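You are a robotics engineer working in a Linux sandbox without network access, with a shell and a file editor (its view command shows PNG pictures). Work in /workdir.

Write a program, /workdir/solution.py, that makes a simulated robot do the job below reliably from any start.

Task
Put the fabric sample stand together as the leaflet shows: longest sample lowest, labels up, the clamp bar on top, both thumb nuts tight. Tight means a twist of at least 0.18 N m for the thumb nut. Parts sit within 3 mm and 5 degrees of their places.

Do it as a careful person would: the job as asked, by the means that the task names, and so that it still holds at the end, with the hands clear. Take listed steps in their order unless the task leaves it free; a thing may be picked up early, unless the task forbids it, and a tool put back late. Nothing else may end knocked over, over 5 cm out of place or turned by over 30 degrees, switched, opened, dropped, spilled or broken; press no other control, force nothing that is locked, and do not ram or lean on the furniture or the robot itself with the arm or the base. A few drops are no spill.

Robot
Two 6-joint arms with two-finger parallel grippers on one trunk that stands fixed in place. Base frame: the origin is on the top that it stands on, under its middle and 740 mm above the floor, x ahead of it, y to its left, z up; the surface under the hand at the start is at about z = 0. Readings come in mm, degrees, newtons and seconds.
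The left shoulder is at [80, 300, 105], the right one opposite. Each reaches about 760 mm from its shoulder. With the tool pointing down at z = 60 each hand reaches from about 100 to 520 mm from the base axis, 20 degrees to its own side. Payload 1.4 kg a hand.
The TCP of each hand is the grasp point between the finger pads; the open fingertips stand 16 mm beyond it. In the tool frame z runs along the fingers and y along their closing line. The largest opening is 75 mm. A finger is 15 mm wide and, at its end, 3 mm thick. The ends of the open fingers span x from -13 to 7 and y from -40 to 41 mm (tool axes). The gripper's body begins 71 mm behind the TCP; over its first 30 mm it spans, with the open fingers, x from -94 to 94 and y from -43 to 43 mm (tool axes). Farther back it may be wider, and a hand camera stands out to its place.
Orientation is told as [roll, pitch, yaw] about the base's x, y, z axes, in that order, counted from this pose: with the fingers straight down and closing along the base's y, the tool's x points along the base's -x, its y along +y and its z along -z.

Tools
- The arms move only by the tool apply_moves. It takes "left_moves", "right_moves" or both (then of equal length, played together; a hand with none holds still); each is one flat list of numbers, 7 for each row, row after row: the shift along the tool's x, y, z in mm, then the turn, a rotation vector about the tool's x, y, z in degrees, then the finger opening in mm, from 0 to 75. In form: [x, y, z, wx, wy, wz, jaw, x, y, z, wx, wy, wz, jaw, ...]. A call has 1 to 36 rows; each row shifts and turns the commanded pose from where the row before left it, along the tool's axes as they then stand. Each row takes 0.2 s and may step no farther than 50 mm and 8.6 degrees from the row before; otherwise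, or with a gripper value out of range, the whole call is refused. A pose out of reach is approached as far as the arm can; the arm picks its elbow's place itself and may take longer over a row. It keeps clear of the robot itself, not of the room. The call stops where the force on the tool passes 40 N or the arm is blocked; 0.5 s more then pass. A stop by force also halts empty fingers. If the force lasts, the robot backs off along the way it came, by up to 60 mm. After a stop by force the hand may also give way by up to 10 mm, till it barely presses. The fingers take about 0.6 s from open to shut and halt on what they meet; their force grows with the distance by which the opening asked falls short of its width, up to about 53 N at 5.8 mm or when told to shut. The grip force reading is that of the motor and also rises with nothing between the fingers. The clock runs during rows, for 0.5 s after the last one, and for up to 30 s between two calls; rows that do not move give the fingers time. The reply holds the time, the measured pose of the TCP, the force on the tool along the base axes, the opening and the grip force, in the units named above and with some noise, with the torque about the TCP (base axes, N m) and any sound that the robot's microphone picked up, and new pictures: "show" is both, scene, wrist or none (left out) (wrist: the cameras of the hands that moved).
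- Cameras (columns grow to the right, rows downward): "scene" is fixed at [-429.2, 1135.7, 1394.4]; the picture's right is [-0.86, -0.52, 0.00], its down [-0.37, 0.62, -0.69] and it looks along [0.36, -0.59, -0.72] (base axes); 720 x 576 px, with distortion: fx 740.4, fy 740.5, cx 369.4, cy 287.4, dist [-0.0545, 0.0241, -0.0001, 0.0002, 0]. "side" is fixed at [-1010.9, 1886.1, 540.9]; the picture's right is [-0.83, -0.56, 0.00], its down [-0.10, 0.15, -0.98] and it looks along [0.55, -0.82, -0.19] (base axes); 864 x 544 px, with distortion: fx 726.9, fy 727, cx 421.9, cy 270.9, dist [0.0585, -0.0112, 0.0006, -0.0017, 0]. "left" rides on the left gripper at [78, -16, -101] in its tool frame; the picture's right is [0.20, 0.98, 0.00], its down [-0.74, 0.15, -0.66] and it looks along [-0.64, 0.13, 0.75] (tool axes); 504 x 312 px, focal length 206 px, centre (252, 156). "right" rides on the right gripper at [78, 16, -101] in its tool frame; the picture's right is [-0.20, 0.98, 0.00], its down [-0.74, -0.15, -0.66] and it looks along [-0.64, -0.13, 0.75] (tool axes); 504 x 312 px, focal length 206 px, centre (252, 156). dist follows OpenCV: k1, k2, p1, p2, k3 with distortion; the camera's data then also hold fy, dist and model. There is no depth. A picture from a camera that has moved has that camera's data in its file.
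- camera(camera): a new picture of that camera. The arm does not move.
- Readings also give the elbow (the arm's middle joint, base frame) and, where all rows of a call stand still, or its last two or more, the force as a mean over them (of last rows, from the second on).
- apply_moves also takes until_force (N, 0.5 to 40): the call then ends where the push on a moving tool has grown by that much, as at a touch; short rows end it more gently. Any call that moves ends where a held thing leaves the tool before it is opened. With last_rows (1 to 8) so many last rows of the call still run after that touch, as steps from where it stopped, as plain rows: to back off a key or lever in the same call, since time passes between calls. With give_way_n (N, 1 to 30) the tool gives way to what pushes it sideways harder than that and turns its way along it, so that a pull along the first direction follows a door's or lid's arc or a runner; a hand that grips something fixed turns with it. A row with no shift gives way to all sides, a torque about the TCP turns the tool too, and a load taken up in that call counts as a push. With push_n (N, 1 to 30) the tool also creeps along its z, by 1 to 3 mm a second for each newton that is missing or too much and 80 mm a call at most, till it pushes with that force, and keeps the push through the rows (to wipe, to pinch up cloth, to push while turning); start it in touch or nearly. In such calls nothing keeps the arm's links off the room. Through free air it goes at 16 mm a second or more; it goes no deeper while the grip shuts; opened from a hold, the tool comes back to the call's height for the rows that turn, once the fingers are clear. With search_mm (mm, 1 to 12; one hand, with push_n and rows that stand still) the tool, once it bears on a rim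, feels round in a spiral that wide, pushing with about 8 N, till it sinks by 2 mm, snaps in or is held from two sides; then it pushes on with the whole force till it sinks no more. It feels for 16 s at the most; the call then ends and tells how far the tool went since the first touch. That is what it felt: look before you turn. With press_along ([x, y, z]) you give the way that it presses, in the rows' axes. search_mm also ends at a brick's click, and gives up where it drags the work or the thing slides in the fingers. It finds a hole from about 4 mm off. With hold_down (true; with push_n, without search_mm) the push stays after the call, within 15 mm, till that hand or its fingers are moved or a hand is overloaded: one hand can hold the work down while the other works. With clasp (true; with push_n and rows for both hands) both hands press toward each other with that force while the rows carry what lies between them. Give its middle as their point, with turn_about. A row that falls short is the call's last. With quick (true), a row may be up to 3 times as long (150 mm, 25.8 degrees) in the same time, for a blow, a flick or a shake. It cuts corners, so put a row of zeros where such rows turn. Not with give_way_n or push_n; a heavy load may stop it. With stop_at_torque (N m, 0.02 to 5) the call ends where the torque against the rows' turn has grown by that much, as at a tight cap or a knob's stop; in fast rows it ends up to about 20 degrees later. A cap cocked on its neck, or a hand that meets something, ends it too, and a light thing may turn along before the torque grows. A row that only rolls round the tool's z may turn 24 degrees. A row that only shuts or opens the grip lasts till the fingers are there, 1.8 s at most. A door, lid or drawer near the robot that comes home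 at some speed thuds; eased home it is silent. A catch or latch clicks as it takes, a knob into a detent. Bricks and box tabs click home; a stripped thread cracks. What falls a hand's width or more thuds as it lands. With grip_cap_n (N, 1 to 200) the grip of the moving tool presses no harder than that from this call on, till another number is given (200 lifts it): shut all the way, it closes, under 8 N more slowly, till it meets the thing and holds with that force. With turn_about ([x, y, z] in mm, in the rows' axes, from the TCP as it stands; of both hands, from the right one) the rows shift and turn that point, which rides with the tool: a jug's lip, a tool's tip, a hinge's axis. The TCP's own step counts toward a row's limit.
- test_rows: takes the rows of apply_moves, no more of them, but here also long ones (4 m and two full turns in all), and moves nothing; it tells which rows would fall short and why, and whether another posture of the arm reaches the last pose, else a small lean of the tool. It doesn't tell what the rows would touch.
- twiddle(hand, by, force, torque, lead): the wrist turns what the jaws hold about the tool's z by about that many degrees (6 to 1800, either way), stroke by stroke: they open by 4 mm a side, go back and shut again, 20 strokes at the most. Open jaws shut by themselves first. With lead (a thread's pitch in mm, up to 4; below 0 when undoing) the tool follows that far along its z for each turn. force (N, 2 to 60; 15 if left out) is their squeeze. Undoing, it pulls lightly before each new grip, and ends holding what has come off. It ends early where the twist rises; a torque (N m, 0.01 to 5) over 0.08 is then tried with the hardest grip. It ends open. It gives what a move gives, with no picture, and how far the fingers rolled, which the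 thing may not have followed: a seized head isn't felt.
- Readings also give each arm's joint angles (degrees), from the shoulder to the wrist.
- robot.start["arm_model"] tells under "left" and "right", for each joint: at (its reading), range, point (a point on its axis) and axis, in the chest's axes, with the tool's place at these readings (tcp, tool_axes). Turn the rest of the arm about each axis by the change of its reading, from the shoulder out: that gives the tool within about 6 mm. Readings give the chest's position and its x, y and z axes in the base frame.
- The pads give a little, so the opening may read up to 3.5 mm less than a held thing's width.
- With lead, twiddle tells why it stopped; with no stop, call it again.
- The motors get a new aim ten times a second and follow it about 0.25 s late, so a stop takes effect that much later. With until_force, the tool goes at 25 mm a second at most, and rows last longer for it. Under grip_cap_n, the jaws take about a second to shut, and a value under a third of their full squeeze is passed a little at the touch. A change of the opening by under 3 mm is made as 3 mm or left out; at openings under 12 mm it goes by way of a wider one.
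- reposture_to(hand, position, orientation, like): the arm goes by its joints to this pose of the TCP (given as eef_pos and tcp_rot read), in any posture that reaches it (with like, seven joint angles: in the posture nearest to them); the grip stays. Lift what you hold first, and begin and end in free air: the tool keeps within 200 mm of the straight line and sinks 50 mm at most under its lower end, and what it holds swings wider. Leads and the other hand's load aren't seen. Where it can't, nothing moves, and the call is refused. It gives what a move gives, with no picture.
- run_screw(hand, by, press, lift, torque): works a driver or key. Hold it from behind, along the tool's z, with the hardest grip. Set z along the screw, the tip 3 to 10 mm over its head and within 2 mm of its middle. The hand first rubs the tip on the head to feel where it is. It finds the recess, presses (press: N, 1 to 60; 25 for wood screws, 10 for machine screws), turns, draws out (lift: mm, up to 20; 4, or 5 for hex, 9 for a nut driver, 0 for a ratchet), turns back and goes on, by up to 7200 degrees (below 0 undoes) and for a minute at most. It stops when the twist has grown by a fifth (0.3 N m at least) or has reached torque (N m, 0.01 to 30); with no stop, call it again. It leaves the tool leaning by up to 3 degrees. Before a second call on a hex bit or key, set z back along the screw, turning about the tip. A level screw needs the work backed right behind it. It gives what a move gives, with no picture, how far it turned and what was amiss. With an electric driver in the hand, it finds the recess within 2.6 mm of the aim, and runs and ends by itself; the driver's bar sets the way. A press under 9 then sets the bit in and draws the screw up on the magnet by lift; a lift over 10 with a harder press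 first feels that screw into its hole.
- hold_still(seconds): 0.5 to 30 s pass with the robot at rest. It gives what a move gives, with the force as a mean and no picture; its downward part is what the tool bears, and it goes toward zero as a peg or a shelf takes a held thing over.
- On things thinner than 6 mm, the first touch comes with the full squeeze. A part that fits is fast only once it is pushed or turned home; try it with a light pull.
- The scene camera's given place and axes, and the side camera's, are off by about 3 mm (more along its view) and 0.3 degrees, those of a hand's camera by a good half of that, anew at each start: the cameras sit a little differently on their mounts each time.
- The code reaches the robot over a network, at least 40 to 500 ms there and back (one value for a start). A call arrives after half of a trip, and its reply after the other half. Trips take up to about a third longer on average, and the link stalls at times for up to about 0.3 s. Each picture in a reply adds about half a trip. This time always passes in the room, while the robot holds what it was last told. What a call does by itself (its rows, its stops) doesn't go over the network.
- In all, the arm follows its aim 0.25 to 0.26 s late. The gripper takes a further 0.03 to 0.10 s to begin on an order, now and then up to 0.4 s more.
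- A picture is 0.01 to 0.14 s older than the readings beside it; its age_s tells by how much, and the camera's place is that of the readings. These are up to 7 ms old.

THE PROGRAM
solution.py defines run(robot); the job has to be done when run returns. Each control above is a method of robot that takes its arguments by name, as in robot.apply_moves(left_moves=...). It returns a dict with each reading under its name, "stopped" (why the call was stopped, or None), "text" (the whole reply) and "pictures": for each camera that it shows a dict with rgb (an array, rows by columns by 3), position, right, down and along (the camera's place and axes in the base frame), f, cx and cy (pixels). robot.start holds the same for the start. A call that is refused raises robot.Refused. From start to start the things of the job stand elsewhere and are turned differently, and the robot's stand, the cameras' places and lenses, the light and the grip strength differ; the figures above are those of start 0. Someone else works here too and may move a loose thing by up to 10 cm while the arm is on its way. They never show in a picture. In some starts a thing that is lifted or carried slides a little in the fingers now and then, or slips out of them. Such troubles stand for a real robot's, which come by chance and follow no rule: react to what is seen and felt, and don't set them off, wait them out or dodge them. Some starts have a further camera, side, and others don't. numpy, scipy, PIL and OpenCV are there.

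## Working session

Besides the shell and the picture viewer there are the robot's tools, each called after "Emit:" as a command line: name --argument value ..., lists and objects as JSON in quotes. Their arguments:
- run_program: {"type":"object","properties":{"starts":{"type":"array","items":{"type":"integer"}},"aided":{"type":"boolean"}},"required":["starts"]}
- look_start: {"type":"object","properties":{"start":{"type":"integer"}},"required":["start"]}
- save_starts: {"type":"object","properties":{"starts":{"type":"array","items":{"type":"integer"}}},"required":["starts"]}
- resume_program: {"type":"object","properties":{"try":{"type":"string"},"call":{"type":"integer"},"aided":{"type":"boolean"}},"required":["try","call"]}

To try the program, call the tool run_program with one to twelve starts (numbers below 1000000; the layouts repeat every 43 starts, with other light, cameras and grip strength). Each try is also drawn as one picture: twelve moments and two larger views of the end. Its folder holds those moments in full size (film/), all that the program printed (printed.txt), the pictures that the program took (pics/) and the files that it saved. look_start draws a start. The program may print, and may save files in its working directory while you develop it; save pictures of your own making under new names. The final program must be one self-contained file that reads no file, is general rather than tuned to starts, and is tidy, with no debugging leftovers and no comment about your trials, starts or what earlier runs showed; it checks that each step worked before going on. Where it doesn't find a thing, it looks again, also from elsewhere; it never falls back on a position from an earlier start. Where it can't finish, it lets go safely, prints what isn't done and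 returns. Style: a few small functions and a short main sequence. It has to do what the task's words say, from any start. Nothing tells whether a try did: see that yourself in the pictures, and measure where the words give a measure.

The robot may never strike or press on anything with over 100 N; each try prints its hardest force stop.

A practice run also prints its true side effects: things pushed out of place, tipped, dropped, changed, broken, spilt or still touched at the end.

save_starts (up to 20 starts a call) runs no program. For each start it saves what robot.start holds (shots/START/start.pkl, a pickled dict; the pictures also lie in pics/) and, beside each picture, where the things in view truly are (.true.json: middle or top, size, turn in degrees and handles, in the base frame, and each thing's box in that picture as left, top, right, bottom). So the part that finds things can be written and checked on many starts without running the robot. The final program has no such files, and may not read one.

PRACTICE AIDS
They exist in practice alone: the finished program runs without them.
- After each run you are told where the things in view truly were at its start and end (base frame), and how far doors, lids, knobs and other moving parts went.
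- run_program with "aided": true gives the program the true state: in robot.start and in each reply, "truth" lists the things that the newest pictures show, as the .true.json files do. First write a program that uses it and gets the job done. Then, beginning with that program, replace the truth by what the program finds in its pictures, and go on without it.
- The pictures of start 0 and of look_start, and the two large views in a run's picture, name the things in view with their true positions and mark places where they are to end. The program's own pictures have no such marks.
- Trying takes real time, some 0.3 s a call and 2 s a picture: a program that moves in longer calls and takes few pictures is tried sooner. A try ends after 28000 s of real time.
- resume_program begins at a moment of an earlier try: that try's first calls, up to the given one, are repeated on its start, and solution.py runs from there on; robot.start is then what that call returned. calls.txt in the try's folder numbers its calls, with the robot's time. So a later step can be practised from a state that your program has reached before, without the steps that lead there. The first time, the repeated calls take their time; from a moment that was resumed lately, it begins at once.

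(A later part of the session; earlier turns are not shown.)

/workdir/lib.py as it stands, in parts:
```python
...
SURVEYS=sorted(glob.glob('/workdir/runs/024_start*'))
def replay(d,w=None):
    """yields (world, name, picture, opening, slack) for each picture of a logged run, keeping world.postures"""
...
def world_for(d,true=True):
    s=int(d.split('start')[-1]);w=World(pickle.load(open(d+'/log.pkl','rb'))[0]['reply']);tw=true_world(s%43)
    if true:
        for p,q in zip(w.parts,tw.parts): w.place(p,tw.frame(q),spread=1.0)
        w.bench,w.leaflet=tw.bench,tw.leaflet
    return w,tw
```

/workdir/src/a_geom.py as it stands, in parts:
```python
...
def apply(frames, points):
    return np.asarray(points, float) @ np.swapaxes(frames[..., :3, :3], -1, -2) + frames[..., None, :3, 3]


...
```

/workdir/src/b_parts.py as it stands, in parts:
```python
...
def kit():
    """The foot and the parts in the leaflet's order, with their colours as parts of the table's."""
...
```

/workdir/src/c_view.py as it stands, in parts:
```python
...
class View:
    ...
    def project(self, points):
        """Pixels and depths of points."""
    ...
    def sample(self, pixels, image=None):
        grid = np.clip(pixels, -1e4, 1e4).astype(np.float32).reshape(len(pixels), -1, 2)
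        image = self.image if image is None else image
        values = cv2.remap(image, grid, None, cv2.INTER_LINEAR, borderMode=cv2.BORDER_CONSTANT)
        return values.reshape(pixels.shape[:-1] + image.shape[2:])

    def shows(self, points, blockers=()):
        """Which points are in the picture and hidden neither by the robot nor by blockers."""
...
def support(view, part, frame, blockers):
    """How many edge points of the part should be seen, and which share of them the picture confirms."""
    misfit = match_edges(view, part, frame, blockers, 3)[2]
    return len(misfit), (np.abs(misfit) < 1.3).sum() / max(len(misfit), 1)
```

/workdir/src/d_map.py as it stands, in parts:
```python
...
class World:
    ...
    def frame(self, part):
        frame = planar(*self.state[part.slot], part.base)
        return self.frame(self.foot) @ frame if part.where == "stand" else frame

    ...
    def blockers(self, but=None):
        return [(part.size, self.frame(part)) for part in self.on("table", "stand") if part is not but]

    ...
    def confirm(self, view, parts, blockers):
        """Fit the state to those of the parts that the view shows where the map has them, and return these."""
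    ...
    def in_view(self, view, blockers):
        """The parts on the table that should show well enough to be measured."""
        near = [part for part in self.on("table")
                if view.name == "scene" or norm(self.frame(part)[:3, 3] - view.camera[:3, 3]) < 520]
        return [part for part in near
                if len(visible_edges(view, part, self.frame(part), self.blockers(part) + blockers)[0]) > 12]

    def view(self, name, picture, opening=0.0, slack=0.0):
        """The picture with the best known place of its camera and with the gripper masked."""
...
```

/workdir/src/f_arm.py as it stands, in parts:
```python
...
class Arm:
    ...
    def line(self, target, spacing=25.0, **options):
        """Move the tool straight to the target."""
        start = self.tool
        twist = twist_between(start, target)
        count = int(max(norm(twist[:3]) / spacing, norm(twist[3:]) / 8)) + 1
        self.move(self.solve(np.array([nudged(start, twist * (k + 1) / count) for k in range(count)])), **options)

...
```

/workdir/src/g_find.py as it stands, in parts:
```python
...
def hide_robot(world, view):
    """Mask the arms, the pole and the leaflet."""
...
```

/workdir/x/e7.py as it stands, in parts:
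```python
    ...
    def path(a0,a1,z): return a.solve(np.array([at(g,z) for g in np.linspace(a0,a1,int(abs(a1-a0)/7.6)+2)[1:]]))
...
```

```bash
cd /workdir && cat src/e_plan.py src/f_arm.py
```

```text
# ---------------------------------------------------------------- room to move

ROOM, CRUISE = 30.0, 140.0
TABLE = (pose((0, 0, -100)), np.array([2000.0, 2000.0, 100.0]), 0.0)
LEAFLET_TILT, LEAFLET_SIZE = 29.0, (420.0, 303.0)
FINGER_BALLS = np.array([[-9, 1.5, 14, 2], [4, 1.5, 14, 2], [-10, 4, 2, 5], [2, 4, 2, 5], [-14, 8, -18, 9],
                         [0, 8, -18, 9], [-22, 14, -45, 15], [-2, 14, -45, 15]], float)
BODY_BALLS = np.array([[x, y, -86, 15] for x in (-78, -45, -12) for y in (-48, -16, 16, 48)]
                      + [[78, y, -101, 20] for y in (-16, 16)]
                      + [[35, 0, -105, 15], [-44, 0, -130, 38], [-44, 0, -175, 42]], float)
TABLE_SIZE, WALL_BEHIND, WALL_RIGHT = (860.0, 1200.0), 415.0, 595.0
PARKED = np.array([0.0, -18.0, 118.0, 62.0, 0.0, 0.0])
WHOLE_HAND = np.array([[0, 0, -25, 52], [-44, 0, -100, 70], [65, 0, -101, 36], [-44, 0, -175, 45]], float)
POLE_BALLS = np.array([[0, 0, 0, 64], [0, 0, 35, 60], [0, 0, 85, 42], [-160, 0, 600, 40], [-165, 0, 680, 45]]
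                      + [[-0.37 * rise, 0, 110 + rise, 30] for rise in range(0, 460, 40)]
                      + [[-100, y, 660, 55] for y in (-45, 0, 45)], float)


def placed(frames, balls):
    """Balls (x, y, z, radius) carried by frames."""
    middles = apply(frames, balls[:, :3])
    return np.concatenate([middles, np.broadcast_to(balls[:, 3:], middles.shape[:-1] + (1,))], -1)


def part_balls(part):
    rim = part.outline(step=14)[0]
    points = np.r_[rim * (1 - part.size[2] / np.array(part.size)), rim[:len(rim) // 2] * [1, 0, 0]]
    return np.c_[points + UP * part.size[2] / 2, np.full(len(points), part.size[2] / 2)]


def hand_balls(jaw):
    finger = FINGER_BALLS + [0, jaw / 2, 0, 0]
    return np.r_[finger, finger * [1, -1, 1, 1], BODY_BALLS]


def link_balls(side, joints):
    """Balls over the upper arm, the forearm and the wrist's motor."""
    points = arm_points(side, joints)
    shares = np.array([[0.35, 0.65, 0, 0], [0, 1, 0, 0], [0, 0.7, 0.3, 0], [0, 0.35, 0.65, 0], [0, 0, 1, 0]])
    forearm = points[..., 2, :] - points[..., 1, :]
    motor = points[..., 3, :] + 60 * forearm / norm(forearm, axis=-1, keepdims=True)
    middles = np.concatenate([shares @ points, motor[..., None, :]], -2)
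    radii = np.broadcast_to([[45.0], [65], [65], [50], [42], [45]], middles.shape[:-1] + (1,))
    return np.concatenate([middles, radii], -1)


def arm_balls(side, joints, carried):
    return np.concatenate([placed(forward(side, joints), carried), link_balls(side, joints)], -2)


def box(size, frame):
    """An obstacle: the frame of its middle, its half sizes, and a radius that rounds it."""
    return frame @ pose(UP * size[2] / 2), np.array(size) / 2, 0.0


def balls_as_obstacles(balls):
    return [(pose(ball[:3]), np.zeros(3), ball[3]) for ball in balls]


def board(leaflet):
    """The leaflet's board, from the frame of its lower edge."""
    return box((4, *LEAFLET_SIZE), leaflet @ pose(turn=rot((0, LEAFLET_TILT, 0))))


def fixtures(world):
    """The robot's own base and, once they are known, the walls and the leaflet."""
    things = balls_as_obstacles(POLE_BALLS)
    for base in BASES.values():
        things += [box((76, 204, 5), pose((*base, 0))), box((90, 90, 150), pose((*base, 0)))]
    if world.bench is not None:
        things += [box((200, 4000, 2000), world.bench @ pose((WALL_BEHIND + 100, 0, -100))),
                   box((4000, 200, 2000), world.bench @ pose((0, -WALL_RIGHT - 100, -100)))]
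        things += [box((7, 7, z), world.frame(world.foot) @ pose((x, y, 0))) for x, y, z in POSTS]
    if world.leaflet is not None:
        things += [board(world.leaflet), box((190, LEAFLET_SIZE[0], 4), world.leaflet @ pose((93, 0, 0)))]
    return things


def obstacles(world, side=None, but=(), postures=None):
    """What the arm on this side has to keep clear of, with the other arm parked or as postures has it."""
    things = fixtures(world)
    for other in set(BASES) - {side} if side else ():
        things += balls_as_obstacles(arm_balls(other, postures[other] if postures else PARKED, WHOLE_HAND))
    return things + [box(part.size, world.frame(part)) for part in world.on("table", "stand") if part not in but]


def clearance(balls, things):
    """The least gap between each set of balls and the obstacles, up to ROOM."""
    middles, gap = balls[..., :3].reshape(-1, 3), np.full(balls[..., 0].size, np.inf)
    for frame, half, radius in things:
        reach = np.abs(frame[:3, :3]) @ half + radius + balls[..., 3].max() + ROOM
        near = np.flatnonzero(np.abs(middles[:, 0] - frame[0, 3]) < reach[0])
        near = near[(np.abs(middles[near, 1:] - frame[1:3, 3]) < reach[1:]).all(1)]
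        beyond = np.abs((middles[near] - frame[:3, 3]) @ frame[:3, :3]) - half
        gap[near] = np.minimum(gap[near], norm(np.maximum(beyond, 0), axis=1) + np.minimum(beyond.max(1), 0) - radius)
    return np.minimum((gap.reshape(balls.shape[:-1]) - balls[..., 3]).min(-1), ROOM)


def strain(joints):
    """A cost that grows toward the ends of the joints' ranges and with a straight elbow."""
    margin = np.minimum(joints - JOINT_LOW, JOINT_HIGH - joints)
    cost = (np.maximum(0, 1 - margin / [15, 15, 40, 10, 15, 15])**2).sum(-1) + (joints[..., 5] / 200)**2
    return np.where(margin.min(-1) < 0, np.inf, cost)


def rate(side, tools, jaw=None, things=(), rise=20.0):
    """The cost of coming down to these tool poses; endless where one is out of reach or blocked."""
    joints = inverse(side, tools)
    cost = strain(joints) + strain(inverse(side, raised(tools, rise))) / 2
    within = np.isfinite(cost)
    if things and within.any():
        gap = clearance(arm_balls(side, joints[within], hand_balls(jaw)), things)
        cost[within] += np.where(gap < 1, np.inf, 3 * np.maximum(0, 1 - gap / 12)**2)
    return cost


def lifted(side, joints, height):
    """Joints with the tool that much higher: straight up as far as is easy, the rest by the shoulder."""
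    tool = forward(side, joints)
    rises = np.linspace(0, height, 9)
    straight = inverse(side, np.array([raised(tool, rise) for rise in rises]))
    best = np.argmin(np.minimum(strain(straight), 9) - rises / 60)
    lever = norm(tool[:2, 3] - BASES[side]) - SHOULDER_OUT
    return (straight[best] if best else joints) - SHOULDER * np.degrees((height - rises[best]) / lever)


def route(world, side, start, goal, carried):
    """Joint values that lead from start to goal with the most room, or None."""
    things = obstacles(world, side, postures=world.postures) + [TABLE]
    leave, arrive = (lifted(side, joints, max(0, CRUISE - forward(side, joints)[2, 3])) for joints in (start, goal))
    paths = [[start, goal], [start, leave, arrive, goal]]
    for reach, (height, lean) in product((200, 290, 380), ((160, 12), (230, 30))):
        hub = inverse(side, tool_pose((*(BASES[side] + [reach, 0]), height), 0, lean))
        first, second = (np.r_[end[0], hub[1:5], end[5]] for end in (start, goal))
        paths += [[start, leave, (first + second) / 2, arrive, goal], [start, leave, first, second, arrive, goal],
                  [start, leave, first, np.r_[first[:5], 0], np.r_[second[:5], 0], second, arrive, goal]]
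    costs = []
    for path in paths:
        joints = np.concatenate([np.linspace(here, there, int(norm((there - here) * LEVERS) / 20) + 2)
                                 for here, there in zip(path, path[1:])])
        gap = clearance(arm_balls(side, joints, carried), things)
        blocked = gap.min() < min(3, gap[0] - 2, gap[-1] - 2)
        costs.append(np.inf if blocked else len(joints) + 20 * ((1 - gap / ROOM)**2).sum())
        if gap.min() >= min(gap[0], gap[-1]) - 1 and (gap < ROOM).sum() < 8:
            return path[1:]
    return paths[np.argmin(costs)][1:] if np.isfinite(min(costs)) else None


# ---------------------------------------------------------------- grasps and plans

LEANS = (0, 8, 15, 20, 24, 28, 33, 38)


@dataclass
class Plan:
    """Which arm takes a part how, and whether it mounts it, lays it down or drags it at the target."""
    cost: float
    action: str
    side: str
    grasp: np.ndarray
    target: np.ndarray


def opening(part):
    return part.size[1] + 18


def grasps(part):
    """Tool poses in the part's frame, with their costs for carrying it and for mounting it."""
    if part.kind == "nut":
        yaws, leans = np.array(list(product(range(0, 360, 15), LEANS))).T
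        tools = [tool_pose(unit(yaw) * lean / 20, yaw, lean) for yaw, lean in zip(yaws, leans)]
        return np.array(tools) @ TIP, 0 * leans, (leans / 60)**2
    reach = part.size[0] / 2 - 12
    alongs = np.linspace(-reach, reach, int(reach / 6) + 1)
    yaws, alongs, leans = np.array(list(product((0, 180), alongs, LEANS))).T
    tools = [tool_pose((along, 0, 0), yaw, lean) for yaw, along, lean in zip(yaws, alongs, leans)]
    past_hole = alongs * np.cos(np.radians(yaws)) - part.holes[0, 0]
    mounting = (past_hole / 45)**2 + ((leans - 18) / 20)**2
    return np.array(tools) @ TIP, (alongs / 70)**2 + (leans / 60)**2, mounting


def seats(world, part):
    """The frames that are right for the part on the stand, in the foot's frame."""
    mounted = world.on("stand")
    if part.kind == "nut":
        post = POSTS[-1 - sum(other.kind == "nut" for other in mounted)]
        return np.array([planar(*post[:2], yaw, post[2] - NUT_LEAD_IN) for yaw in range(0, 360, 15)])
    height = world.foot.size[2] + 0.6 + sum(other.size[2] for other in mounted)
    along = POSTS[1, 0] - part.holes[1, 0]
    return np.array([planar(along, 0, yaw, height) for yaw in ((0, 180) if part.kind == "bar" else (0,))])


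def mounting_costs(world, part, side, tools):
    """For each grasp the cost of mounting the part with it, and the seat that suits it best."""
    frames = seats(world, part)
    things = obstacles(world, side, but=[part, world.foot] + world.on("stand"))
    seated = world.frame(world.foot) @ frames[:, None] @ tools
    over_posts = raised(seated, POSTS[0, 2] + 15 - frames[0, 2, 3])
    cost = 2 * rate(side, over_posts, rise=8)
    if part.kind != "nut":
        cost += rate(side, seated, opening(part), things, rise=0) / 2
    return cost.min(0), frames[cost.argmin(0)]


def free_spots(world, part):
    """Frames on the table where the part would lie clear of everything."""
    yaws = range(0, 360, 20) if part.kind != "nut" else (0,)
    spots = np.array([planar(*spot) for spot in product(range(140, 520, 25), range(-475, 500, 25), yaws)])
    corners = apply(spots, np.array(list(product((-0.5, 0.5), (-0.5, 0.5), (0,)))) * part.size)
    on_table = (np.abs(apply(inv(world.bench), corners)[..., :2]) < np.array(TABLE_SIZE) / 2 - 50).all((1, 2))
    spots, things = spots[on_table & (corners[..., 0].min(-1) > 60)], obstacles(world, but=[part])
    spots = spots[clearance(placed(spots, np.array([[0, 0, 4, part.size[1] / 2]])), things) > 10]
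    return spots[clearance(placed(spots, part_balls(part)), things) > 14]


def transfers(world, part, tools, pick, mount):
    """Plans that lay the part on a free spot from which it can be mounted."""
    spots, things = free_spots(world, part), {side: obstacles(world, side, but=[part]) for side in BASES}

    def cheapest(costs, check_room):
        best = {side: np.argsort(costs[side])[:14] for side in BASES}
        totals = np.hstack([costs[side][best[side]] + rate(side, spots[:, None] @ tools[best[side]], opening(part),
                                                           things[side] if check_room else ()) for side in BASES])
        choices = [(side, tools[index]) for side in BASES for index in best[side]]
        return totals.min(1), [choices[k] for k in totals.argmin(1)]

    if len(spots):
        spots = spots[np.argsort(cheapest(pick, False)[0] + np.minimum(cheapest(mount, False)[0], 20))[:250]]
        (laying, choices), taking = cheapest(pick, True), cheapest(mount, True)[0]
        for spot, cost, choice in zip(spots, 2.5 + laying + np.minimum(taking, 20), choices):
            yield Plan(cost, "lay", *choice, spot)


def drags(world, part):
    """Plans that press the shut fingers on the part and draw it toward an arm."""
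    frame = world.frame(part)
    inset = 1 - np.array([24, 24, 0]) / part.size
    for side, point in product(BASES, apply(frame, part.outline(step=30)[0] * inset + UP * part.size[2])):
        things, outward = obstacles(world, side, but=[part]), point - [*BASES[side], point[2]]
        tools = np.array([tool_pose(point, heading(outward), lean) @ planar(0, 0, roll) @ TIP
                          for lean, roll in product((15, 25, 35, 42, 48, 54), (0, -90, 90))])
        cost = rate(side, tools, 0, things + [TABLE], rise=0) + np.arange(len(tools)) / 30
        for way in np.arange(30, norm(outward) - 380, 30):
            shift = pose(-way * outward / norm(outward))
            if not np.isfinite(cost.min()) or clearance(placed(shift @ frame, part_balls(part)), things) < 8:
                break
            total = cost + rate(side, shift @ tools, 0, things + [TABLE])
            yield Plan(9 + total.min() + (norm(outward) - way - 380) / 40, "drag", side,
                       inv(frame) @ tools[total.argmin()], shift @ frame)


def plan_for(world, part):
    """The best plan that mounts the part or brings it nearer to that, or None."""
    tools, carrying, mounting = grasps(part)
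    plans, pick, mount = [], {}, {}
    for side in BASES:
        pick[side] = carrying + rate(side, world.frame(part) @ tools, opening(part), obstacles(world, side, [part]))
        cost, seat = mounting_costs(world, part, side, tools)
        total, mount[side] = pick[side] + cost + mounting, carrying + cost + mounting
        plans.append(Plan(total.min(), "mount", side, tools[total.argmin()], seat[total.argmin()]))
    if min(plan.cost for plan in plans) > 3.5:
        plans += transfers(world, part, tools, pick, mount)
    if min(plan.cost for plan in plans) > 9 and part.kind != "nut":
        plans += drags(world, part)
    best = min(plans, key=lambda plan: plan.cost)
    return best if np.isfinite(best.cost) else None
# ---------------------------------------------------------------- the arms

DEAD_BAND = np.array([0.25, 0.9, 0.65, 0.8, 0.75, 0.75])


class Trouble(Exception):
    """A step didn't work."""


class Arm:
    """One arm, driven in joint space with a lead that makes up for the friction in its joints."""

    def __init__(self, robot, world, side):
        self.robot, self.world, self.side = robot, world, side
        self.reply = robot.start
        self.restart()
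        self.way, self.slack, self.trim = np.zeros((3, 6))
        self.jaw = 75.0
        self.part = self.hold = None
        self.bias, self.doubt = np.zeros(2), 1.6

    def sensed(self, name):
        return self.reply[f"{self.side}_{name}"]

    @property
    def readings(self):
        return inverse(self.side, read_pose(self.reply, self.side))

    @property
    def joints(self):
        """Where the links truly stand."""
        return self.readings + self.world.joint_error(self.side, self.readings, self.slack)

    @property
    def tool(self):
        return self.world.stand(self.side) @ forward(self.side, self.joints)

    @property
    def load(self):
        """The frame of the part in the hand."""
        return self.tool @ self.hold

    def solve(self, poses):
        return inverse(self.side, inv(self.world.stand(self.side)) @ poses)

    def rows_to(self, aim, step):
        """Rows that take the command to these joints, rounded as the robot rounds them."""
        for count in range(1, 200):
            poses = forward(self.side, np.linspace(self.aim, aim, count + 1))
            changes = inv(poses[:-1]) @ poses[1:]
            if norm(changes[:, :3, 3], axis=1).max() <= step and norm(rotvec(changes[:, :3, :3]), axis=1).max() <= 8.4:
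                break
        self.aim, rows = np.array(aim), []
        for target in poses[1:]:
            change = inv(self.command) @ target
            shift, turn = change[:3, 3].round(1), rotvec(change[:3, :3]).round(2)
            self.command = self.command @ pose(shift, rot(turn))
            rows.append([*shift, *turn, self.jaw])
        return np.array(rows)

    def restart(self):
        self.aim, self.command = self.readings, read_pose(self.reply, self.side)

    def play(self, aims, step=45.0, rest=1, **options):
        """Send the command through these joint values."""
        rows = np.concatenate([self.rows_to(aim, step) for aim in [*aims, *[aims[-1]] * rest]])
        for chunk in np.array_split(rows, -(-len(rows) // 36)):
            self.reply = self.robot.apply_moves(**{self.side + "_moves": chunk.ravel().tolist()}, **options)
            self.world.postures[self.side] = self.readings
            if self.reply["stopped"] or "out of reach" in self.reply["text"]:
                self.restart()
                raise Trouble(f"the {self.side} arm was stopped")

    def sync(self):
        """Make sure of the commanded pose; the hand has to be in free air."""
        self.restart()
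        self.reply = self.robot.reposture_to(hand=self.side, position=self.sensed("eef_pos"),
                                             orientation=self.sensed("tcp_rot"))

    def move(self, path, **options):
        """Bring the links through these angles."""
        aims, passed = [], [self.readings]
        for before, after in zip([self.joints, *path], path):
            self.way = np.where(abs(after - before) * LEVERS > 0.3, np.sign(after - before), self.way)
            passed.append(after - self.world.joint_error(self.side, after, self.way))
            aims.append(passed[-1] + self.way * DEAD_BAND + self.trim)
        self.play(aims, **options)
        self.track(passed[:-1])

    def track(self, passed):
        """Follow the play in the gears along the readings passed."""
        for change in np.diff([*passed, self.readings], axis=0):
            self.slack = np.clip(self.slack + change / BACKLASH.max(), -1, 1)

    def travel(self, goal):
        """Go to these joint values by a free route."""
        carried = hand_balls(self.jaw if self.part is None else self.part.size[1])
        if self.part:
            carried = np.r_[carried, placed(self.hold, part_balls(self.part))]
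        path = route(self.world, self.side, self.joints, goal, carried)
        if path is None:
            raise Trouble(f"the {self.side} arm has no free way")
        self.trim[:] = 0
        self.move(path, rest=3)

    def above(self, target, height):
        return lifted(self.side, self.solve(target), height)

    def rise(self, height):
        self.move([lifted(self.side, self.joints, height * share) for share in (0.3, 0.6, 1)], step=15)

    def line(self, target, spacing=25.0, **options):
        """Move the tool straight to the target."""
        start = self.tool
        twist = twist_between(start, target)
        count = int(max(norm(twist[:3]) / spacing, norm(twist[3:]) / 8)) + 1
        self.move(self.solve(np.array([nudged(start, twist * (k + 1) / count) for k in range(count)])), **options)

    def hover(self, target, rise=10.0):
        """Come to the target from above, each joint always from the same side, and learn from what is missed."""
        goal, above = self.solve(target), self.above(target, rise)
        way = np.where(abs(goal - above) * LEVERS > 4, np.sign(goal - above), 1)
        back = above - way * np.maximum(0, 4 / LEVERS - way * (goal - above))
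        self.move([above, back, back, (back + goal) / 2, goal])
        self.trim += (0.5 - 0.2 * SHOULDER) * np.clip(goal - self.joints, -1.5, 1.5)

    def dip(self, depth):
        """Lower the tool by the shoulder alone, which leaves its place over the stand as it is."""
        start = self.readings
        lever = norm(self.tool[:2, 3] - BASES[self.side]) - SHOULDER_OUT
        self.play([start + self.trim + SHOULDER * (np.degrees(depth / lever) + DEAD_BAND)], step=5)
        self.track([start])

    def grip(self, jaw, **options):
        self.jaw = jaw
        self.play([self.aim], rest=2, **options)

    def look(self):
        picture = self.robot.camera(camera=self.side)["pictures"][self.side]
        return self.world.view(self.side, picture, self.sensed("width"), self.slack)
```

```bash
cd /workdir && cat src/h_skills.py x/a0.py x/a1.py x/dev.py x/s1.py lib.py t/det.py
```

```text
# ---------------------------------------------------------------- skills

STROKE, TIGHT = 45.0, 0.25


def see(arm):
    """Look from the hand, measure what it holds, and return the parts that lie where the map has them."""
    view = arm.look()
    blockers = [(arm.part.size, view.tool @ arm.hold)] if arm.part else []
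    confirmed = observe(arm.world, view, blockers)
    if arm.part:
        arm.hold = fit_hold(view, arm.part, arm.hold)
        if not held_well(view, arm.part, view.tool @ arm.hold):
            raise Trouble(f"the {arm.part.name} doesn't show in the hand as it should")
    return confirmed


def held_well(view, part, frame):
    holes = part.kind == "nut" or len(match_holes(view, part, frame, [])) > 0
    return holes and support(view, part, frame, [])[1] > 0.45


def approach(arm, part, grasp):
    """Bring the hand over its place on the part, by sight, and return that place."""
    world = arm.world
    for height in (90, 32):
        expected = world.frame(part) @ grasp
        arm.travel(arm.above(expected, height))
        seen = part in see(arm)
        if part.where != "table" or norm(twist_between(expected, world.frame(part) @ grasp)) > 15:
            raise Trouble(f"the {part.name} has been moved")
    if not seen:
        part.where = "lost"
        raise Trouble(f"the {part.name} isn't where it was")
    target = world.frame(part) @ grasp
    for _ in range(3):
        arm.hover(raised(target, part.size[2] + 7))
        if norm(twist_between(target, arm.tool)[:2]) < 2.5:
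            break
    return target


def take(arm, part, grasp):
    """Grip the part with the fingertips on the table, and lift it."""
    arm.jaw = opening(part)
    target = approach(arm, part, grasp)
    arm.line(raised(target, -3), spacing=5)
    if arm.tool[2, 3] > target[2, 3] + 6.5:
        raise Trouble(f"the fingers didn't get down beside the {part.name}")
    arm.grip(0)
    if abs(arm.sensed("width") - part.size[1] + 1.2) > 2.5:
        raise Trouble(f"the fingers didn't close on the {part.name}")
    arm.part, arm.hold, part.where = part, inv(arm.tool) @ arm.world.frame(part), "hand"
    see(arm)
    arm.rise(40)


def let_go(arm, frame, where, spread):
    arm.grip(opening(arm.part) + 2)
    arm.world.place(arm.part, frame, where, spread)
    arm.part = None


def lay(arm, spot):
    """Put the part in the hand down on the table."""
    arm.travel(arm.above(spot @ inv(arm.hold), 40))
    see(arm)
    arm.line(raised(spot, 12) @ inv(arm.hold))
    arm.line(raised(spot, -6) @ inv(arm.hold), spacing=5)
    let_go(arm, arm.load, "table", 4.0)
    arm.rise(40)


def drag(arm, part, grasp, spot):
    """Press the shut fingers on the part and draw it toward the spot."""
    arm.jaw = 0.0
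    start = approach(arm, part, grasp)
    end = spot @ inv(arm.world.frame(part)) @ start
    arm.move([arm.above(start, 0) + SHOULDER * 1.0], step=5)
    arm.move(arm.solve(np.array([nudged(start, twist_between(start, end) * share) for share in np.linspace(0, 1, 9)]))
             + SHOULDER * 1.0, step=10)
    arm.world.place(part, arm.tool @ inv(grasp), spread=25.0)
    arm.rise(40)


def line_up(arm, seat):
    """Measure the foot and the part in the hand from beside the posts; return the part's frame on their tops."""
    world = arm.world
    on_top = raised(seat, POSTS[0, 2] - seat[2, 3])
    for _ in range(3):
        foot = world.frame(world.foot)
        stations = np.array([foot @ pose((-back, aside, 16)) @ on_top @ inv(arm.hold)
                             for back, aside in product((0, 25, 50), (-105, 105))])
        cost = rate(arm.side, stations, 0, obstacles(world, arm.side), rise=0) + np.arange(6) // 2 / 4
        arm.travel(arm.solve(stations[cost.argmin()]))
        if world.foot in see(arm) and norm(twist_between(foot, world.frame(world.foot))) < 10:
            return world.frame(world.foot) @ on_top
    world.foot.where = "lost"
    raise Trouble("the foot isn't where it was")


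def offset(arm, top):
    """How far the holes of the part in the hand are from the tops of the posts."""
    anchor = np.zeros((1, 3)) if arm.part.kind == "nut" else arm.part.holes * [1, 1, 0]
    return (apply(arm.load, anchor) - apply(top, anchor)).mean(0)


def tap(arm, top, aim):
    """Let the part down on the posts at this offset; return where it met them and how low it got."""
    for _ in range(4):
        arm.hover(pose((*aim, 10)) @ top @ inv(arm.hold))
        over = offset(arm, top)
        if norm(over[:2] - aim) < 1.3 and abs(twist_between(top, arm.load)[5]) < 0.7:
            break
    arm.dip(over[2] + 11)
    return np.r_[over[:2], offset(arm, top)[2]]


def thread(arm, top):
    """Tap the part where its holes most likely lie over the posts till it sinks; return that offset or None."""
    steps = np.arange(-6, 6.1, 0.25)
    grid = np.stack(np.meshgrid(steps, steps), -1)
    square = (grid**2).sum(-1)
    chance, grid = np.exp(-0.5 * square / arm.doubt**2) + 0.01 * np.exp(-0.5 * square / 3.0**2), grid + arm.bias
    rim = tap(arm, top, arm.bias + 6 * arm.tool[:2, 1])[2]
    for _ in range(40):
        best = np.unravel_index(cv2.GaussianBlur(chance, (0, 0), 2).argmax(), chance.shape)
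        *spot, height = tap(arm, top, grid[best])
        if height < rim - 3.5:
            arm.bias, arm.doubt = (arm.bias + 2 * np.array(spot)) / 3, 1.0
            return offset(arm, top)[:2]
        chance *= 1 - 0.85 * np.exp(-(norm(grid - spot, axis=-1) / 0.9)**4)
    return None


def mount(arm, seat):
    """Thread the part in the hand onto the posts and let it down to its seat."""
    world, part = arm.world, arm.part
    for _ in range(3):
        top = line_up(arm, seat)
        arm.line(raised(top, 20) @ inv(arm.hold))
        shift = thread(arm, top)
        if shift is not None:
            break
        arm.rise(25)
    else:
        raise Trouble(f"the {part.name} didn't go onto the posts")
    seated = pose((*shift, 0)) @ world.frame(world.foot) @ seat
    if part.kind != "nut":
        arm.line(raised(seated, -4) @ inv(arm.hold), spacing=6)
        if offset(arm, seated)[2] > 6:
            raise Trouble(f"the {part.name} sticks on the posts")
    let_go(arm, seated, "stand", 1.0)
    if part.kind != "nut":
        arm.line(raised(arm.tool, POSTS[0, 2] + 15 - seat[2, 3]))


def stroke_path(arm, centre):
    """Joints that turn the hand clockwise about a nut, with the lean that is easiest."""
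    ahead, options = heading(centre[:2] - BASES[arm.side]), []
    for lean in (12, 16, 20, 24, 28, 32):
        tools = [planar(*centre[:2], ahead + angle, centre[2]) @ tool_pose((lean / 12, 0, 0), 0, lean) @ TIP
                 for angle in np.linspace(STROKE, -STROKE, 13)]
        options.append(arm.solve(np.array(tools)))
    return min(options, key=lambda joints: strain(joints).max() + norm(joints[0, 4]) / 40)


def tighten(arm, nut, height):
    """Turn the nut down stroke by stroke till it resists; the fingertips start at this height."""
    centre, twists = np.r_[arm.world.frame(nut)[:2, 3], height], []
    arm.jaw = 44.0
    for _ in range(45):
        path = stroke_path(arm, centre)
        arm.move(path[::-1] if twists else path[:1])
        arm.grip(0)
        if abs(arm.sensed("width") - nut.size[1] + 1.2) > 2.5:
            raise Trouble(f"the {nut.name} isn't on its post")
        arm.move(stroke_path(arm, centre - 3 * UP))
        twists.append(arm.sensed("moment")[2])
        arm.grip(44)
        if twists[-1] > TIGHT + np.median([0.05, *twists[:-1]]):
            return
        centre[2] = max(centre[2] - 0.25, POSTS[0, 2] - 7)
    raise Trouble(f"the {nut.name} doesn't get tight")
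def observe(world, view, blockers=()):
    first=view.name not in LAST;LAST[view.name]=1
    return world.confirm(view,world.in_view(view,list(blockers)),(16,12,8,5,3,2,2) if first else (6,4,3,2,2),list(blockers))
def main(R):
    s=int(lib.os.getcwd().split('start')[-1])
    w=World(R.start);tw=lib.true_world(s%43)
    for p,q in zip(w.parts,tw.parts): w.place(p,tw.frame(q),spread=2.0)
    w.bench,w.leaflet=tw.bench,tw.leaflet
    arms={s:Arm(R,w,s) for s in BASES}
    for a in arms.values(): a.sync();a.travel(PARKED)
    for p in w.parts[1:]:
        for k in range(5):
            pl=plan_for(w,p);a=arms[pl.side]
            for b in arms.values():
                if b is not a and norm(b.joints-PARKED)>8: b.travel(PARKED)
            if pl.action=='drag': drag(a,p,pl.grasp,pl.target);continue
            take(a,p,pl.grasp)
            if pl.action=='lay': lay(a,pl.target);continue
            mount(a,pl.target)
            if p.kind=='nut': tighten(a,p,96.5);a.rise(40)
            save(R,w,arms)
            break
    for a in arms.values(): a.travel(PARKED)
# development hooks: logging around the skills
import sys;sys.path.insert(0,'/workdir')
import lib,pickle,time,traceback
from devlog import Logged,save,load
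np.set_printoptions(precision=2,suppress=True,linewidth=170)
R=None;T0=time.time()
def true_of(part):
    for e in R.log[::-1]:
        if 'truth' in e['reply']:
            return [(t['centre'],t['yaw'],t['tilt']) for t in e['reply']['truth'] if t['size'][1]==part.size[0] or part.kind=='nut' and 'nut' in t['name']]
def hook(name,after=None,before=None,owner=None):
    f=getattr(owner,name) if owner else globals()[name]
    def g(*a,**k):
        if before: before(*a,**k)
        r=f(*a,**k)
        if after: after(r,*a,**k)
        return r
    setattr(owner,name,g) if owner else globals().__setitem__(name,g)
def xyz(F): return np.r_[F[:3,3],heading(F[:3,0])]
LAST={}
hook('look',lambda r,a:LAST.update(v=r,T=a.tool,h=a.hold),owner=Arm)
def drawn(a):
    w=a.world;v=LAST['v'];H=a.part and v.tool@a.hold;bl=[(a.part.size,H)] if a.part else []
    it=[(p,w.frame(p)) for p in w.on('table','stand')]+([(a.part,H)] if a.part else [])
    cv2.imwrite(f'd{R.n:04d}.jpg',lib.draw(v,it,2,True)[...,::-1])
    R.say('  see dtool',twist_between(LAST['T'],a.tool),[(p.name[:4],*np.round(support(v,p,w.frame(p),w.blockers(p)+bl),2).tolist()) for p in w.in_view(v,bl)])
    if a.part: R.say('  dhold',twist_between(a.tool@LAST['h'],a.load),np.round(support(v,a.part,H,[]),2),'holes',len(match_holes(v,a.part,H,[])) if a.part.kind!='nut' else '','tip',apply(inv(a.hold),[[0,0,16]])[0],'load',xyz(H),'creep',twist_between(a.tool,v.tool)[:3],true_of(a.part))
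_see=see
def see(a):
    try: return _see(a)
    finally: drawn(a)
hook('plan_for',lambda r,w,p:R.say(f'PLAN t={time.time()-T0:.0f}',p.name,xyz(w.frame(p)),r and (r.action,r.side,round(r.cost,1),xyz(r.grasp@inv(TIP)),round(np.degrees(np.arccos(-r.grasp[2,2]))),xyz(r.target))))
hook('tap',lambda r,a,top,aim:R.say('  tap',np.array(aim),r,'hov z',round(LAST['hz'],1),'yaw',twist_between(top,a.load)[3:],'F',a.sensed('ft_force')))
hook('thread',lambda r,a,top:R.say(' threaded',a.side,a.part.name,r,'bias',a.bias,'q',a.joints))
hook('approach',lambda r,a,p,g:R.say(' over',twist_between(r,a.tool),xyz(a.world.frame(p)),true_of(p)))
hook('grip',lambda r,a,j,**k:R.say('  grip',j,a.sensed('width'),a.sensed('finger_force'),'tip',apply(a.tool,[[0,0,16]])[0],'F',a.sensed('ft_force'),'M',a.sensed('moment')),lambda a,j,**k:j and R.say('  before open M',a.sensed('moment'),a.sensed('ft_force')),owner=Arm)
hook('let_go',lambda r,a,*k:None,lambda a,F,*k:R.say(' let go',xyz(a.load),xyz(F),true_of(a.part)))
hook('route',lambda r,w,s,*k:r is None or len(r)>1 and R.say('  route',len(r)))
_init=Trouble.__init__
def _t(s,*a): _init(s,*a);R.say('TROUBLE',*a)
Trouble.__init__=_t
def run(robot):
    global R
    R=Logged(robot)
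    try: main(R)
    except Exception: R.say(traceback.format_exc());print(traceback.format_exc()[-600:])
    finally:
        R.say(f'END t={time.time()-T0:.0f} clock',R.log[-1]['reply'].get('clock'));R.dump()
hook('dip',None,lambda a,d:LAST.update(hz=d-11),owner=Arm)
def main(R):
    s=int(lib.os.getcwd().split('start')[-1])
    w=World(R.start);tw=lib.true_world(s%43)
    for p,q in zip(w.parts,tw.parts): w.place(p,tw.frame(q),spread=2.0)
    w.bench,w.leaflet=tw.bench,tw.leaflet
    arms={s:Arm(R,w,s) for s in BASES}
    for a in arms.values(): a.sync();a.travel(PARKED)
    R.camera(camera='scene')
    for k,(sw,reach,z,lean,roll) in enumerate([(25,200,190,15,0),(-25,200,190,15,0),(70,180,180,12,0),(0,380,200,20,0)]):
        for side,a in arms.items():
            yaw=sw*(1 if side=='right' else -1)
            q=inverse(side,tool_pose(np.r_[BASES[side],z]+reach*unit(yaw),yaw,lean)@planar(0,0,roll))
            g=clearance(arm_balls(side,q,hand_balls(75)),obstacles(w,side,postures=w.postures))
            R.say(side,sw,g)
            if g<15: continue
            a.travel(q);a.look();R.log[-1]['slack']=a.slack.copy()
            if k==2: a.travel(PARKED)
        if k==1: R.camera(camera='scene')
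import glob,pickle,json,os,time
for _f in sorted(glob.glob('/workdir/src/[a-y]_*.py')): exec(compile(open(_f).read(),_f,'exec'))
np.set_printoptions(precision=2,suppress=True,linewidth=170)
def truth(s):
    T={}
    for f in sorted(glob.glob(f'/workdir/shots/{s%43}/pics/*.true.json')):
        for th in json.load(open(f))['things']: T[(th['name'],tuple(th['centre']))]=th
    return list(T.values())
def true_frames(world,things):
    out={};nuts=[p for p in world.parts if p.kind=='nut']
    for t in things:
        if t['name']=='thumb nut': p=nuts.pop(0)
        elif t['name'] in('fabric sample','clamp bar','sample stand foot'): p=[p for p in world.parts if p.size[0]==t['size'][1]][0]
        else: continue
        out[p]=planar(*t['centre'][:2],t['yaw']+90)
    return out
def draw(view,items,k=2,mask=False):
    im=cv2.resize(view.picture['rgb'],None,fx=k,fy=k,interpolation=cv2.INTER_CUBIC)
    if mask:
        cs,_=cv2.findContours(cv2.resize(view.free,None,fx=k,fy=k),cv2.RETR_LIST,cv2.CHAIN_APPROX_NONE);cv2.drawContours(im,cs,-1,(255,0,255))
    for p,F in items:
        P=p.outline()[0]+[0,0,p.size[2]]
        if p.kind=='foot': P=np.r_[P,POSTS]
        elif p.kind!='nut': P=np.r_[P,p.holes]
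        else: P=np.r_[P,p.outline()[0]]
        uv,z=view.project(apply(F,P))
        for u in uv[z>20]:
            if abs(u).max()<3000: cv2.circle(im,tuple(np.int32((u*k+(k-1)/2)*16)),int(14),(0,255,0),-1,cv2.LINE_AA,4)
    return im
def sheet(ims,cols,name='/workdir/v/m.png'):
    H=max(i.shape[0] for i in ims);W=max(i.shape[1] for i in ims)
    ims=[cv2.copyMakeBorder(i,0,H-i.shape[0],0,W-i.shape[1],0) for i in ims]
    while len(ims)%cols: ims.append(ims[0]*0)
    cv2.imwrite(name,np.vstack([np.hstack(ims[i:i+cols]) for i in range(0,len(ims),cols)])[...,::-1])
def true_world(s):
    w=World(pickle.load(open(f'/workdir/shots/{s}/start.pkl','rb')));T=truth(s)
    for p,F in true_frames(w,T).items(): w.place(p,F,spread=1.0)
    l=[t for t in T if 'leaflet' in t['name']]
    w.leaflet=planar(*l[0]['centre'][:2],l[0]['yaw']+90)@pose((-93,0,0)) if l else planar(664,-192,-3)@pose((-93,0,0))
    w.bench=w.frame(w.foot)
    return w
SURVEYS=sorted(glob.glob('/workdir/runs/024_start*'))
def replay(d,w=None):
    """yields (world, name, picture, opening, slack) for each picture of a logged run, keeping world.postures"""
    L=pickle.load(open(d+'/log.pkl','rb'))
    width={s:75. for s in BASES}
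    for e in L:
        r=e['reply']
        for s in BASES:
            if s+'_eef_pos' in r: w.postures[s]=inverse(s,read_pose(r,s));width[s]=r[s+'_width']
        if e['name']=='start': yield 'scene',r['pictures']['scene'],0,0
        if e['name']=='camera':
            n=e['kw']['camera'];yield n,r['pictures'][n],width.get(n,0),e.get('slack',0)
def world_for(d,true=True):
    s=int(d.split('start')[-1]);w=World(pickle.load(open(d+'/log.pkl','rb'))[0]['reply']);tw=true_world(s%43)
    if true:
        for p,q in zip(w.parts,tw.parts): w.place(p,tw.frame(q),spread=1.0)
        w.bench,w.leaflet=tw.bench,tw.leaflet
    return w,tw
import sys;sys.path.insert(0,'/workdir')
from lib import *
# scene detector against truth: prints misses of well visible parts and false finds
stats={}
def check(tag,w,tw,v):
    for p,q in zip(w.parts[:-1],tw.parts):
        T=[tw.frame(q)] if p.kind!='nut' else [tw.frame(n) for n in tw.parts[-2:]]
        vis=max(v.shows(apply(F,p.outline()[0]+UP*p.size[2])).mean() for F in T)
        t0=time.time();F=find(w,v,p,[]);dt=time.time()-t0
        if F is None: r='miss' if vis>.75 else 'hidden'
        else:
            e=min((twist_between(G,F) for G in T),key=lambda e:norm(e[:2]))
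            if p.kind=='nut': e[3:]=0
            if p.kind=='bar': e[5]=min(abs(wrap(heading(F[:3,0])-heading(T[0][:3,0])+k)) for k in (0,180))
            r='ok' if norm(e[:2])<20 and abs(e[5])<6 else 'flip' if norm(e[:2])<20 else 'FALSE'
        stats.setdefault(p.name,{}).setdefault(r,0);stats[p.name][r]+=1;stats[p.name]['t']=round(stats[p.name].get('t',0)+dt,1)
        if r not in('ok','hidden'):
            c=list(candidates(w,v,p,[]))
            print(tag,p.name,r,'vis',round(vis,2),'true',T[0][:2,3],'found',F is not None and (F[:2,3],np.round(support(v,p,F,[]),2)),[(G[:2,3].tolist(),round(float(s),2)) for G,s in c[:2]])
if __name__=='__main__':
  for s in range(int(sys.argv[1]),int(sys.argv[2])):
    tw=true_world(s);st=pickle.load(open(f'/workdir/shots/{s}/start.pkl','rb'));w=World(st);w.bench,w.leaflet=tw.bench,tw.leaflet
    v=w.view('scene',st['pictures']['scene']);hide_robot(w,v);check(s,w,tw,v)
  for k,x in stats.items(): print(k,x)
```

View /workdir/start0/pics/000_scene.png

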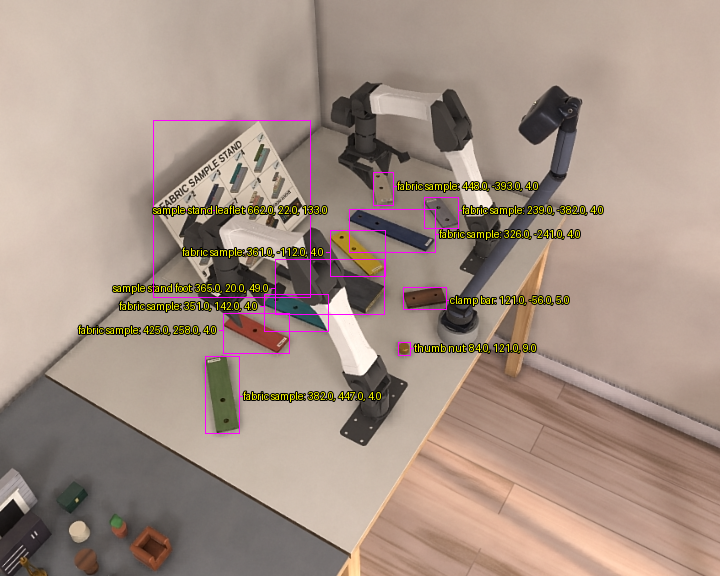

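```bash
cd /workdir && cat devlog.py build.py t/mont.py; ls runs | tail -20; ls runs/024_start141; time python3 t/det.py 0 12 2>&1 | cut -c1-220
```

```text
import pickle,time,sys
import numpy as np
class Logged:
    """wraps the robot, keeps every call and reply"""
    def __init__(s,robot,first=0):
        s._r=robot;s.start=robot.start;s.Refused=robot.Refused;s.log=[dict(name='start',kw={},reply=dict(robot.start))];s.n=first
        s.f=open('dbg.txt','w')
    def say(s,*a):
        print(f'[{s.n}]',*a,file=s.f,flush=True)
    def __getattr__(s,name):
        fn=getattr(s._r,name)
        def call(**kw):
            t=time.time();r=fn(**kw);s.n+=1
            s.log.append(dict(name=name,kw=kw,reply=dict(r),n=s.n,dt=time.time()-t))
            if r.get('stopped') or 'out of reach' in r['text']: s.say('STOP',r['stopped'],r['text'][:300])
            return r
        return call
    def dump(s): pickle.dump(s.log,open('log.pkl','wb'))
import os,copy
def save(R,w,arms,**extra):
    d=dict(n=R.n,state=w.state,cov=w.covariance,last=w.last_joints,mounts=w.mounts,
      wd={k:v for k,v in vars(w).items() if k not in('parts','foot','slots')},
      parts=[{k:v for k,v in vars(p).items()} for p in w.parts],
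      arms={s:{**{k:v for k,v in vars(a).items() if k not in('robot','world','part','reply','other')},'part':None if a.part is None else w.parts.index(a.part)} for s,a in arms.items()},extra=extra)
    f=f'/workdir/ck/{os.path.basename(os.getcwd())}_{R.n}.pkl';pickle.dump(d,open(f,'wb'));R.say('saved',f)
def load(R,f,World,Arm):
    d=pickle.load(open('/workdir/ck/'+f+'.pkl','rb'))
    st=pickle.load(open('/workdir/shots/0/start.pkl','rb'))
    w=World(st);vars(w).update(d['wd'])
    for p,v in zip(w.parts,d['parts']): vars(p).update({k:x for k,x in v.items() if k not in('size','colour')})
    arms={}
    for s,v in d['arms'].items():
        a=Arm(R,w,s);vars(a).update(v);a.part=None if v['part'] is None else w.parts[v['part']];arms[s]=a
    R.n=d['n']
    return w,arms,d['extra']
import sys,glob
# build.py [extra files...]: joins src/[a-z]_*.py (+ extras) into solution.py
fs=sorted(glob.glob('/workdir/src/[a-y]_*.py'))+sys.argv[1:]
txt='\n\n'.join(open(f).read().rstrip('\n')+'\n' for f in fs)
open('/workdir/solution.py','w').write(txt)
import sys,cv2,numpy as np
# usage: mont.py scale cols files...
sc=float(sys.argv[1]);cols=int(sys.argv[2]);fs=sys.argv[3:]
ims=[]
for f in fs:
    im=cv2.imread(f);im=cv2.resize(im,None,fx=sc,fy=sc,interpolation=cv2.INTER_CUBIC if sc>1 else cv2.INTER_AREA)
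    cv2.putText(im,f.split('/')[-1][:-4],(3,16),0,0.55,(0,0,255),2);ims.append(im)
H=max(i.shape[0] for i in ims);W=max(i.shape[1] for i in ims)
ims=[cv2.copyMakeBorder(i,0,H-i.shape[0],0,W-i.shape[1],0) for i in ims]
while len(ims)%cols: ims.append(np.zeros((H,W,3),np.uint8))
cv2.imwrite('/workdir/v/m.png',np.vstack([np.hstack(ims[i:i+cols]) for i in range(0,len(ims),cols)]))
016_start0
017_start0
018_start0
019_start0
020_start0
021_start0
022_start0
023_start0
024_start134
024_start138
024_start141
024_start143
024_start147
024_start148
024_start151
024_start157
024_start158
024_start163
024_start166
024_start169
calls.txt
dbg.txt
film
film.png
log.pkl
pics
printed.txt
solution.py
0 red sample flip vis 0.73 true [425. 258.] found (array([438.21, 267.19]), array([92.  ,  0.82])) [([438.0, 272.0], 0.57), ([408.0, 272.0], 0.51)]
3 teal sample flip vis 1.0 true [189. 145.] found (array([205.45, 134.26]), array([141.  ,   0.82])) [([204.0, 134.0], 0.78), ([162.0, 140.0], 0.65)]
7 teal sample flip vis 0.9 true [273. 266.] found (array([259.15, 260.57]), array([117.  ,   0.96])) [([258.0, 266.0], 0.64), ([294.0, 266.0], 0.57)]
8 red sample FALSE vis 0.24 true [430. 248.] found (array([390.21, 245.73]), array([39.  ,  0.87])) [([390.0, 248.0], 0.35), ([420.0, 248.0], 0.26)]
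11 teal sample flip vis 1.0 true [294. 278.] found (array([300.35, 279.01]), array([141.  ,   0.82])) [([300.0, 278.0], 0.79), ([258.0, 272.0], 0.65)]
11 red sample flip vis 0.72 true [355. 366.] found (array([361.64, 365.24]), array([83.  ,  0.89])) [([360.0, 362.0], 0.65), ([312.0, 362.0], 0.57)]
foot {'hidden': 5, 't': 3.4, 'ok': 7}
navy sample {'ok': 11, 't': 2.6, 'hidden': 1}
teal sample {'hidden': 6, 't': 2.5, 'ok': 3, 'flip': 3}
green sample {'ok': 10, 't': 2.7, 'hidden': 2}
yellow sample {'ok': 9, 't': 2.5, 'hidden': 3}
red sample {'flip': 2, 't': 2.4, 'ok': 7, 'hidden': 2, 'FALSE': 1}
beige sample {'ok': 7, 't': 2.5, 'hidden': 5}
grey sample {'ok': 8, 't': 2.5, 'hidden': 4}
clamp bar {'ok': 11, 't': 2.4, 'hidden': 1}
first thumb nut {'ok': 11, 't': 1.4, 'hidden': 1}
real	0m28.097s
user	0m26.013s
sys	0m2.660s
```

```bash
cd /workdir && cat t/rect.py; cat > t/rect2.py <<'E'
import sys;sys.path.insert(0,'/workdir')
from lib import *
# mean rectified look of each part from survey pictures (after edge fit)
acc={}
for d in SURVEYS[:12]:
    w,tw=world_for(d)
    for n,pic,op,sl in replay(d,w):
        v=w.view(n,pic,op,sl);hide_robot(w,v)
        ok=w.confirm(v,w.in_view(v,[]),[])
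        for p in ok:
            if p.kind=='nut': continue
            F=w.frame(p)
            g=np.stack(np.meshgrid(np.arange(-150,150,.5),np.arange(-55,55,.5) if p.kind=='foot' else np.arange(-35,35,.5),[p.size[2]]),-1)[:,:,0]
            P=apply(F,g)
            if v.shows(P[::8,::8][np.abs(g[::8,::8,0])<p.size[0]/2+5],w.blockers(p)).mean()<.97: continue
            if support(v,p,F,w.blockers(p))[1]<.85: continue
            acc.setdefault((p.name,n=='scene'),[]).append(v.sample(v.project(P)[0])**.5)
ims=[]
for p in kit()[:9]:
    for sc in (False,True):
        a=acc.get((p.name,sc),[]);print(p.name,sc,len(a))
        im=np.uint8(np.clip(np.median(a,0)*255,0,255)) if a else np.zeros((140,600,3),np.uint8)
        im=np.ascontiguousarray(im)
        for x in range(0,600,20): cv2.line(im,(x,0),(x,4),(255,0,0))
        ims.append(im)
H=[np.hstack([ims[i][:min(len(ims[i]),len(ims[i+1]))],ims[i+1][:min(len(ims[i]),len(ims[i+1]))]]) for i in range(0,18,2)]
cv2.imwrite('v/m.png',np.vstack(H)[...,::-1])
E
time python3 t/rect2.py | tr '\n' ';'
```

```text
import sys;sys.path.insert(0,'/workdir')
from lib import *
ims=[]
for s in map(int,sys.argv[1:]):
    w=true_world(s);st=pickle.load(open(f'/workdir/shots/{s}/start.pkl','rb'));v=w.view('scene',st['pictures']['scene'])
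    xs=np.arange(600,-700,-4.);ys=np.arange(1000,-1000,-4.)
    g=np.stack(np.meshgrid(xs,ys,[0],indexing='ij'),-1)[:,:,0]
    F=w.frame(w.foot)
    im=(np.clip(v.sample(v.project(apply(F,g))[0]),0,1)**.5*255).astype(np.uint8)
    for k in range(0,500,25): im[::4,k]=(255,0,0) if k==250 else (0,0,255)
    for k in range(0,325,25): im[k,::4]=(255,0,0) if k==150 else (0,0,255)
    cv2.putText(im,str(s),(3,18),0,0.6,(255,255,0),2)
    ims.append(im)
sheet(ims,3)
foot False 2;foot True 11;navy sample False 4;navy sample True 13;teal sample False 1;teal sample True 6;green sample False 2;green sample True 11;yellow sample False 2;yellow sample True 14;red sample False 6;red sample True 14;beige sample False 1;beige sample True 3;grey sample False 2;grey sample True 3;clamp bar False 1;clamp bar True 10;
real	0m46.251s
user	1m22.117s
sys	0m1.358s
```

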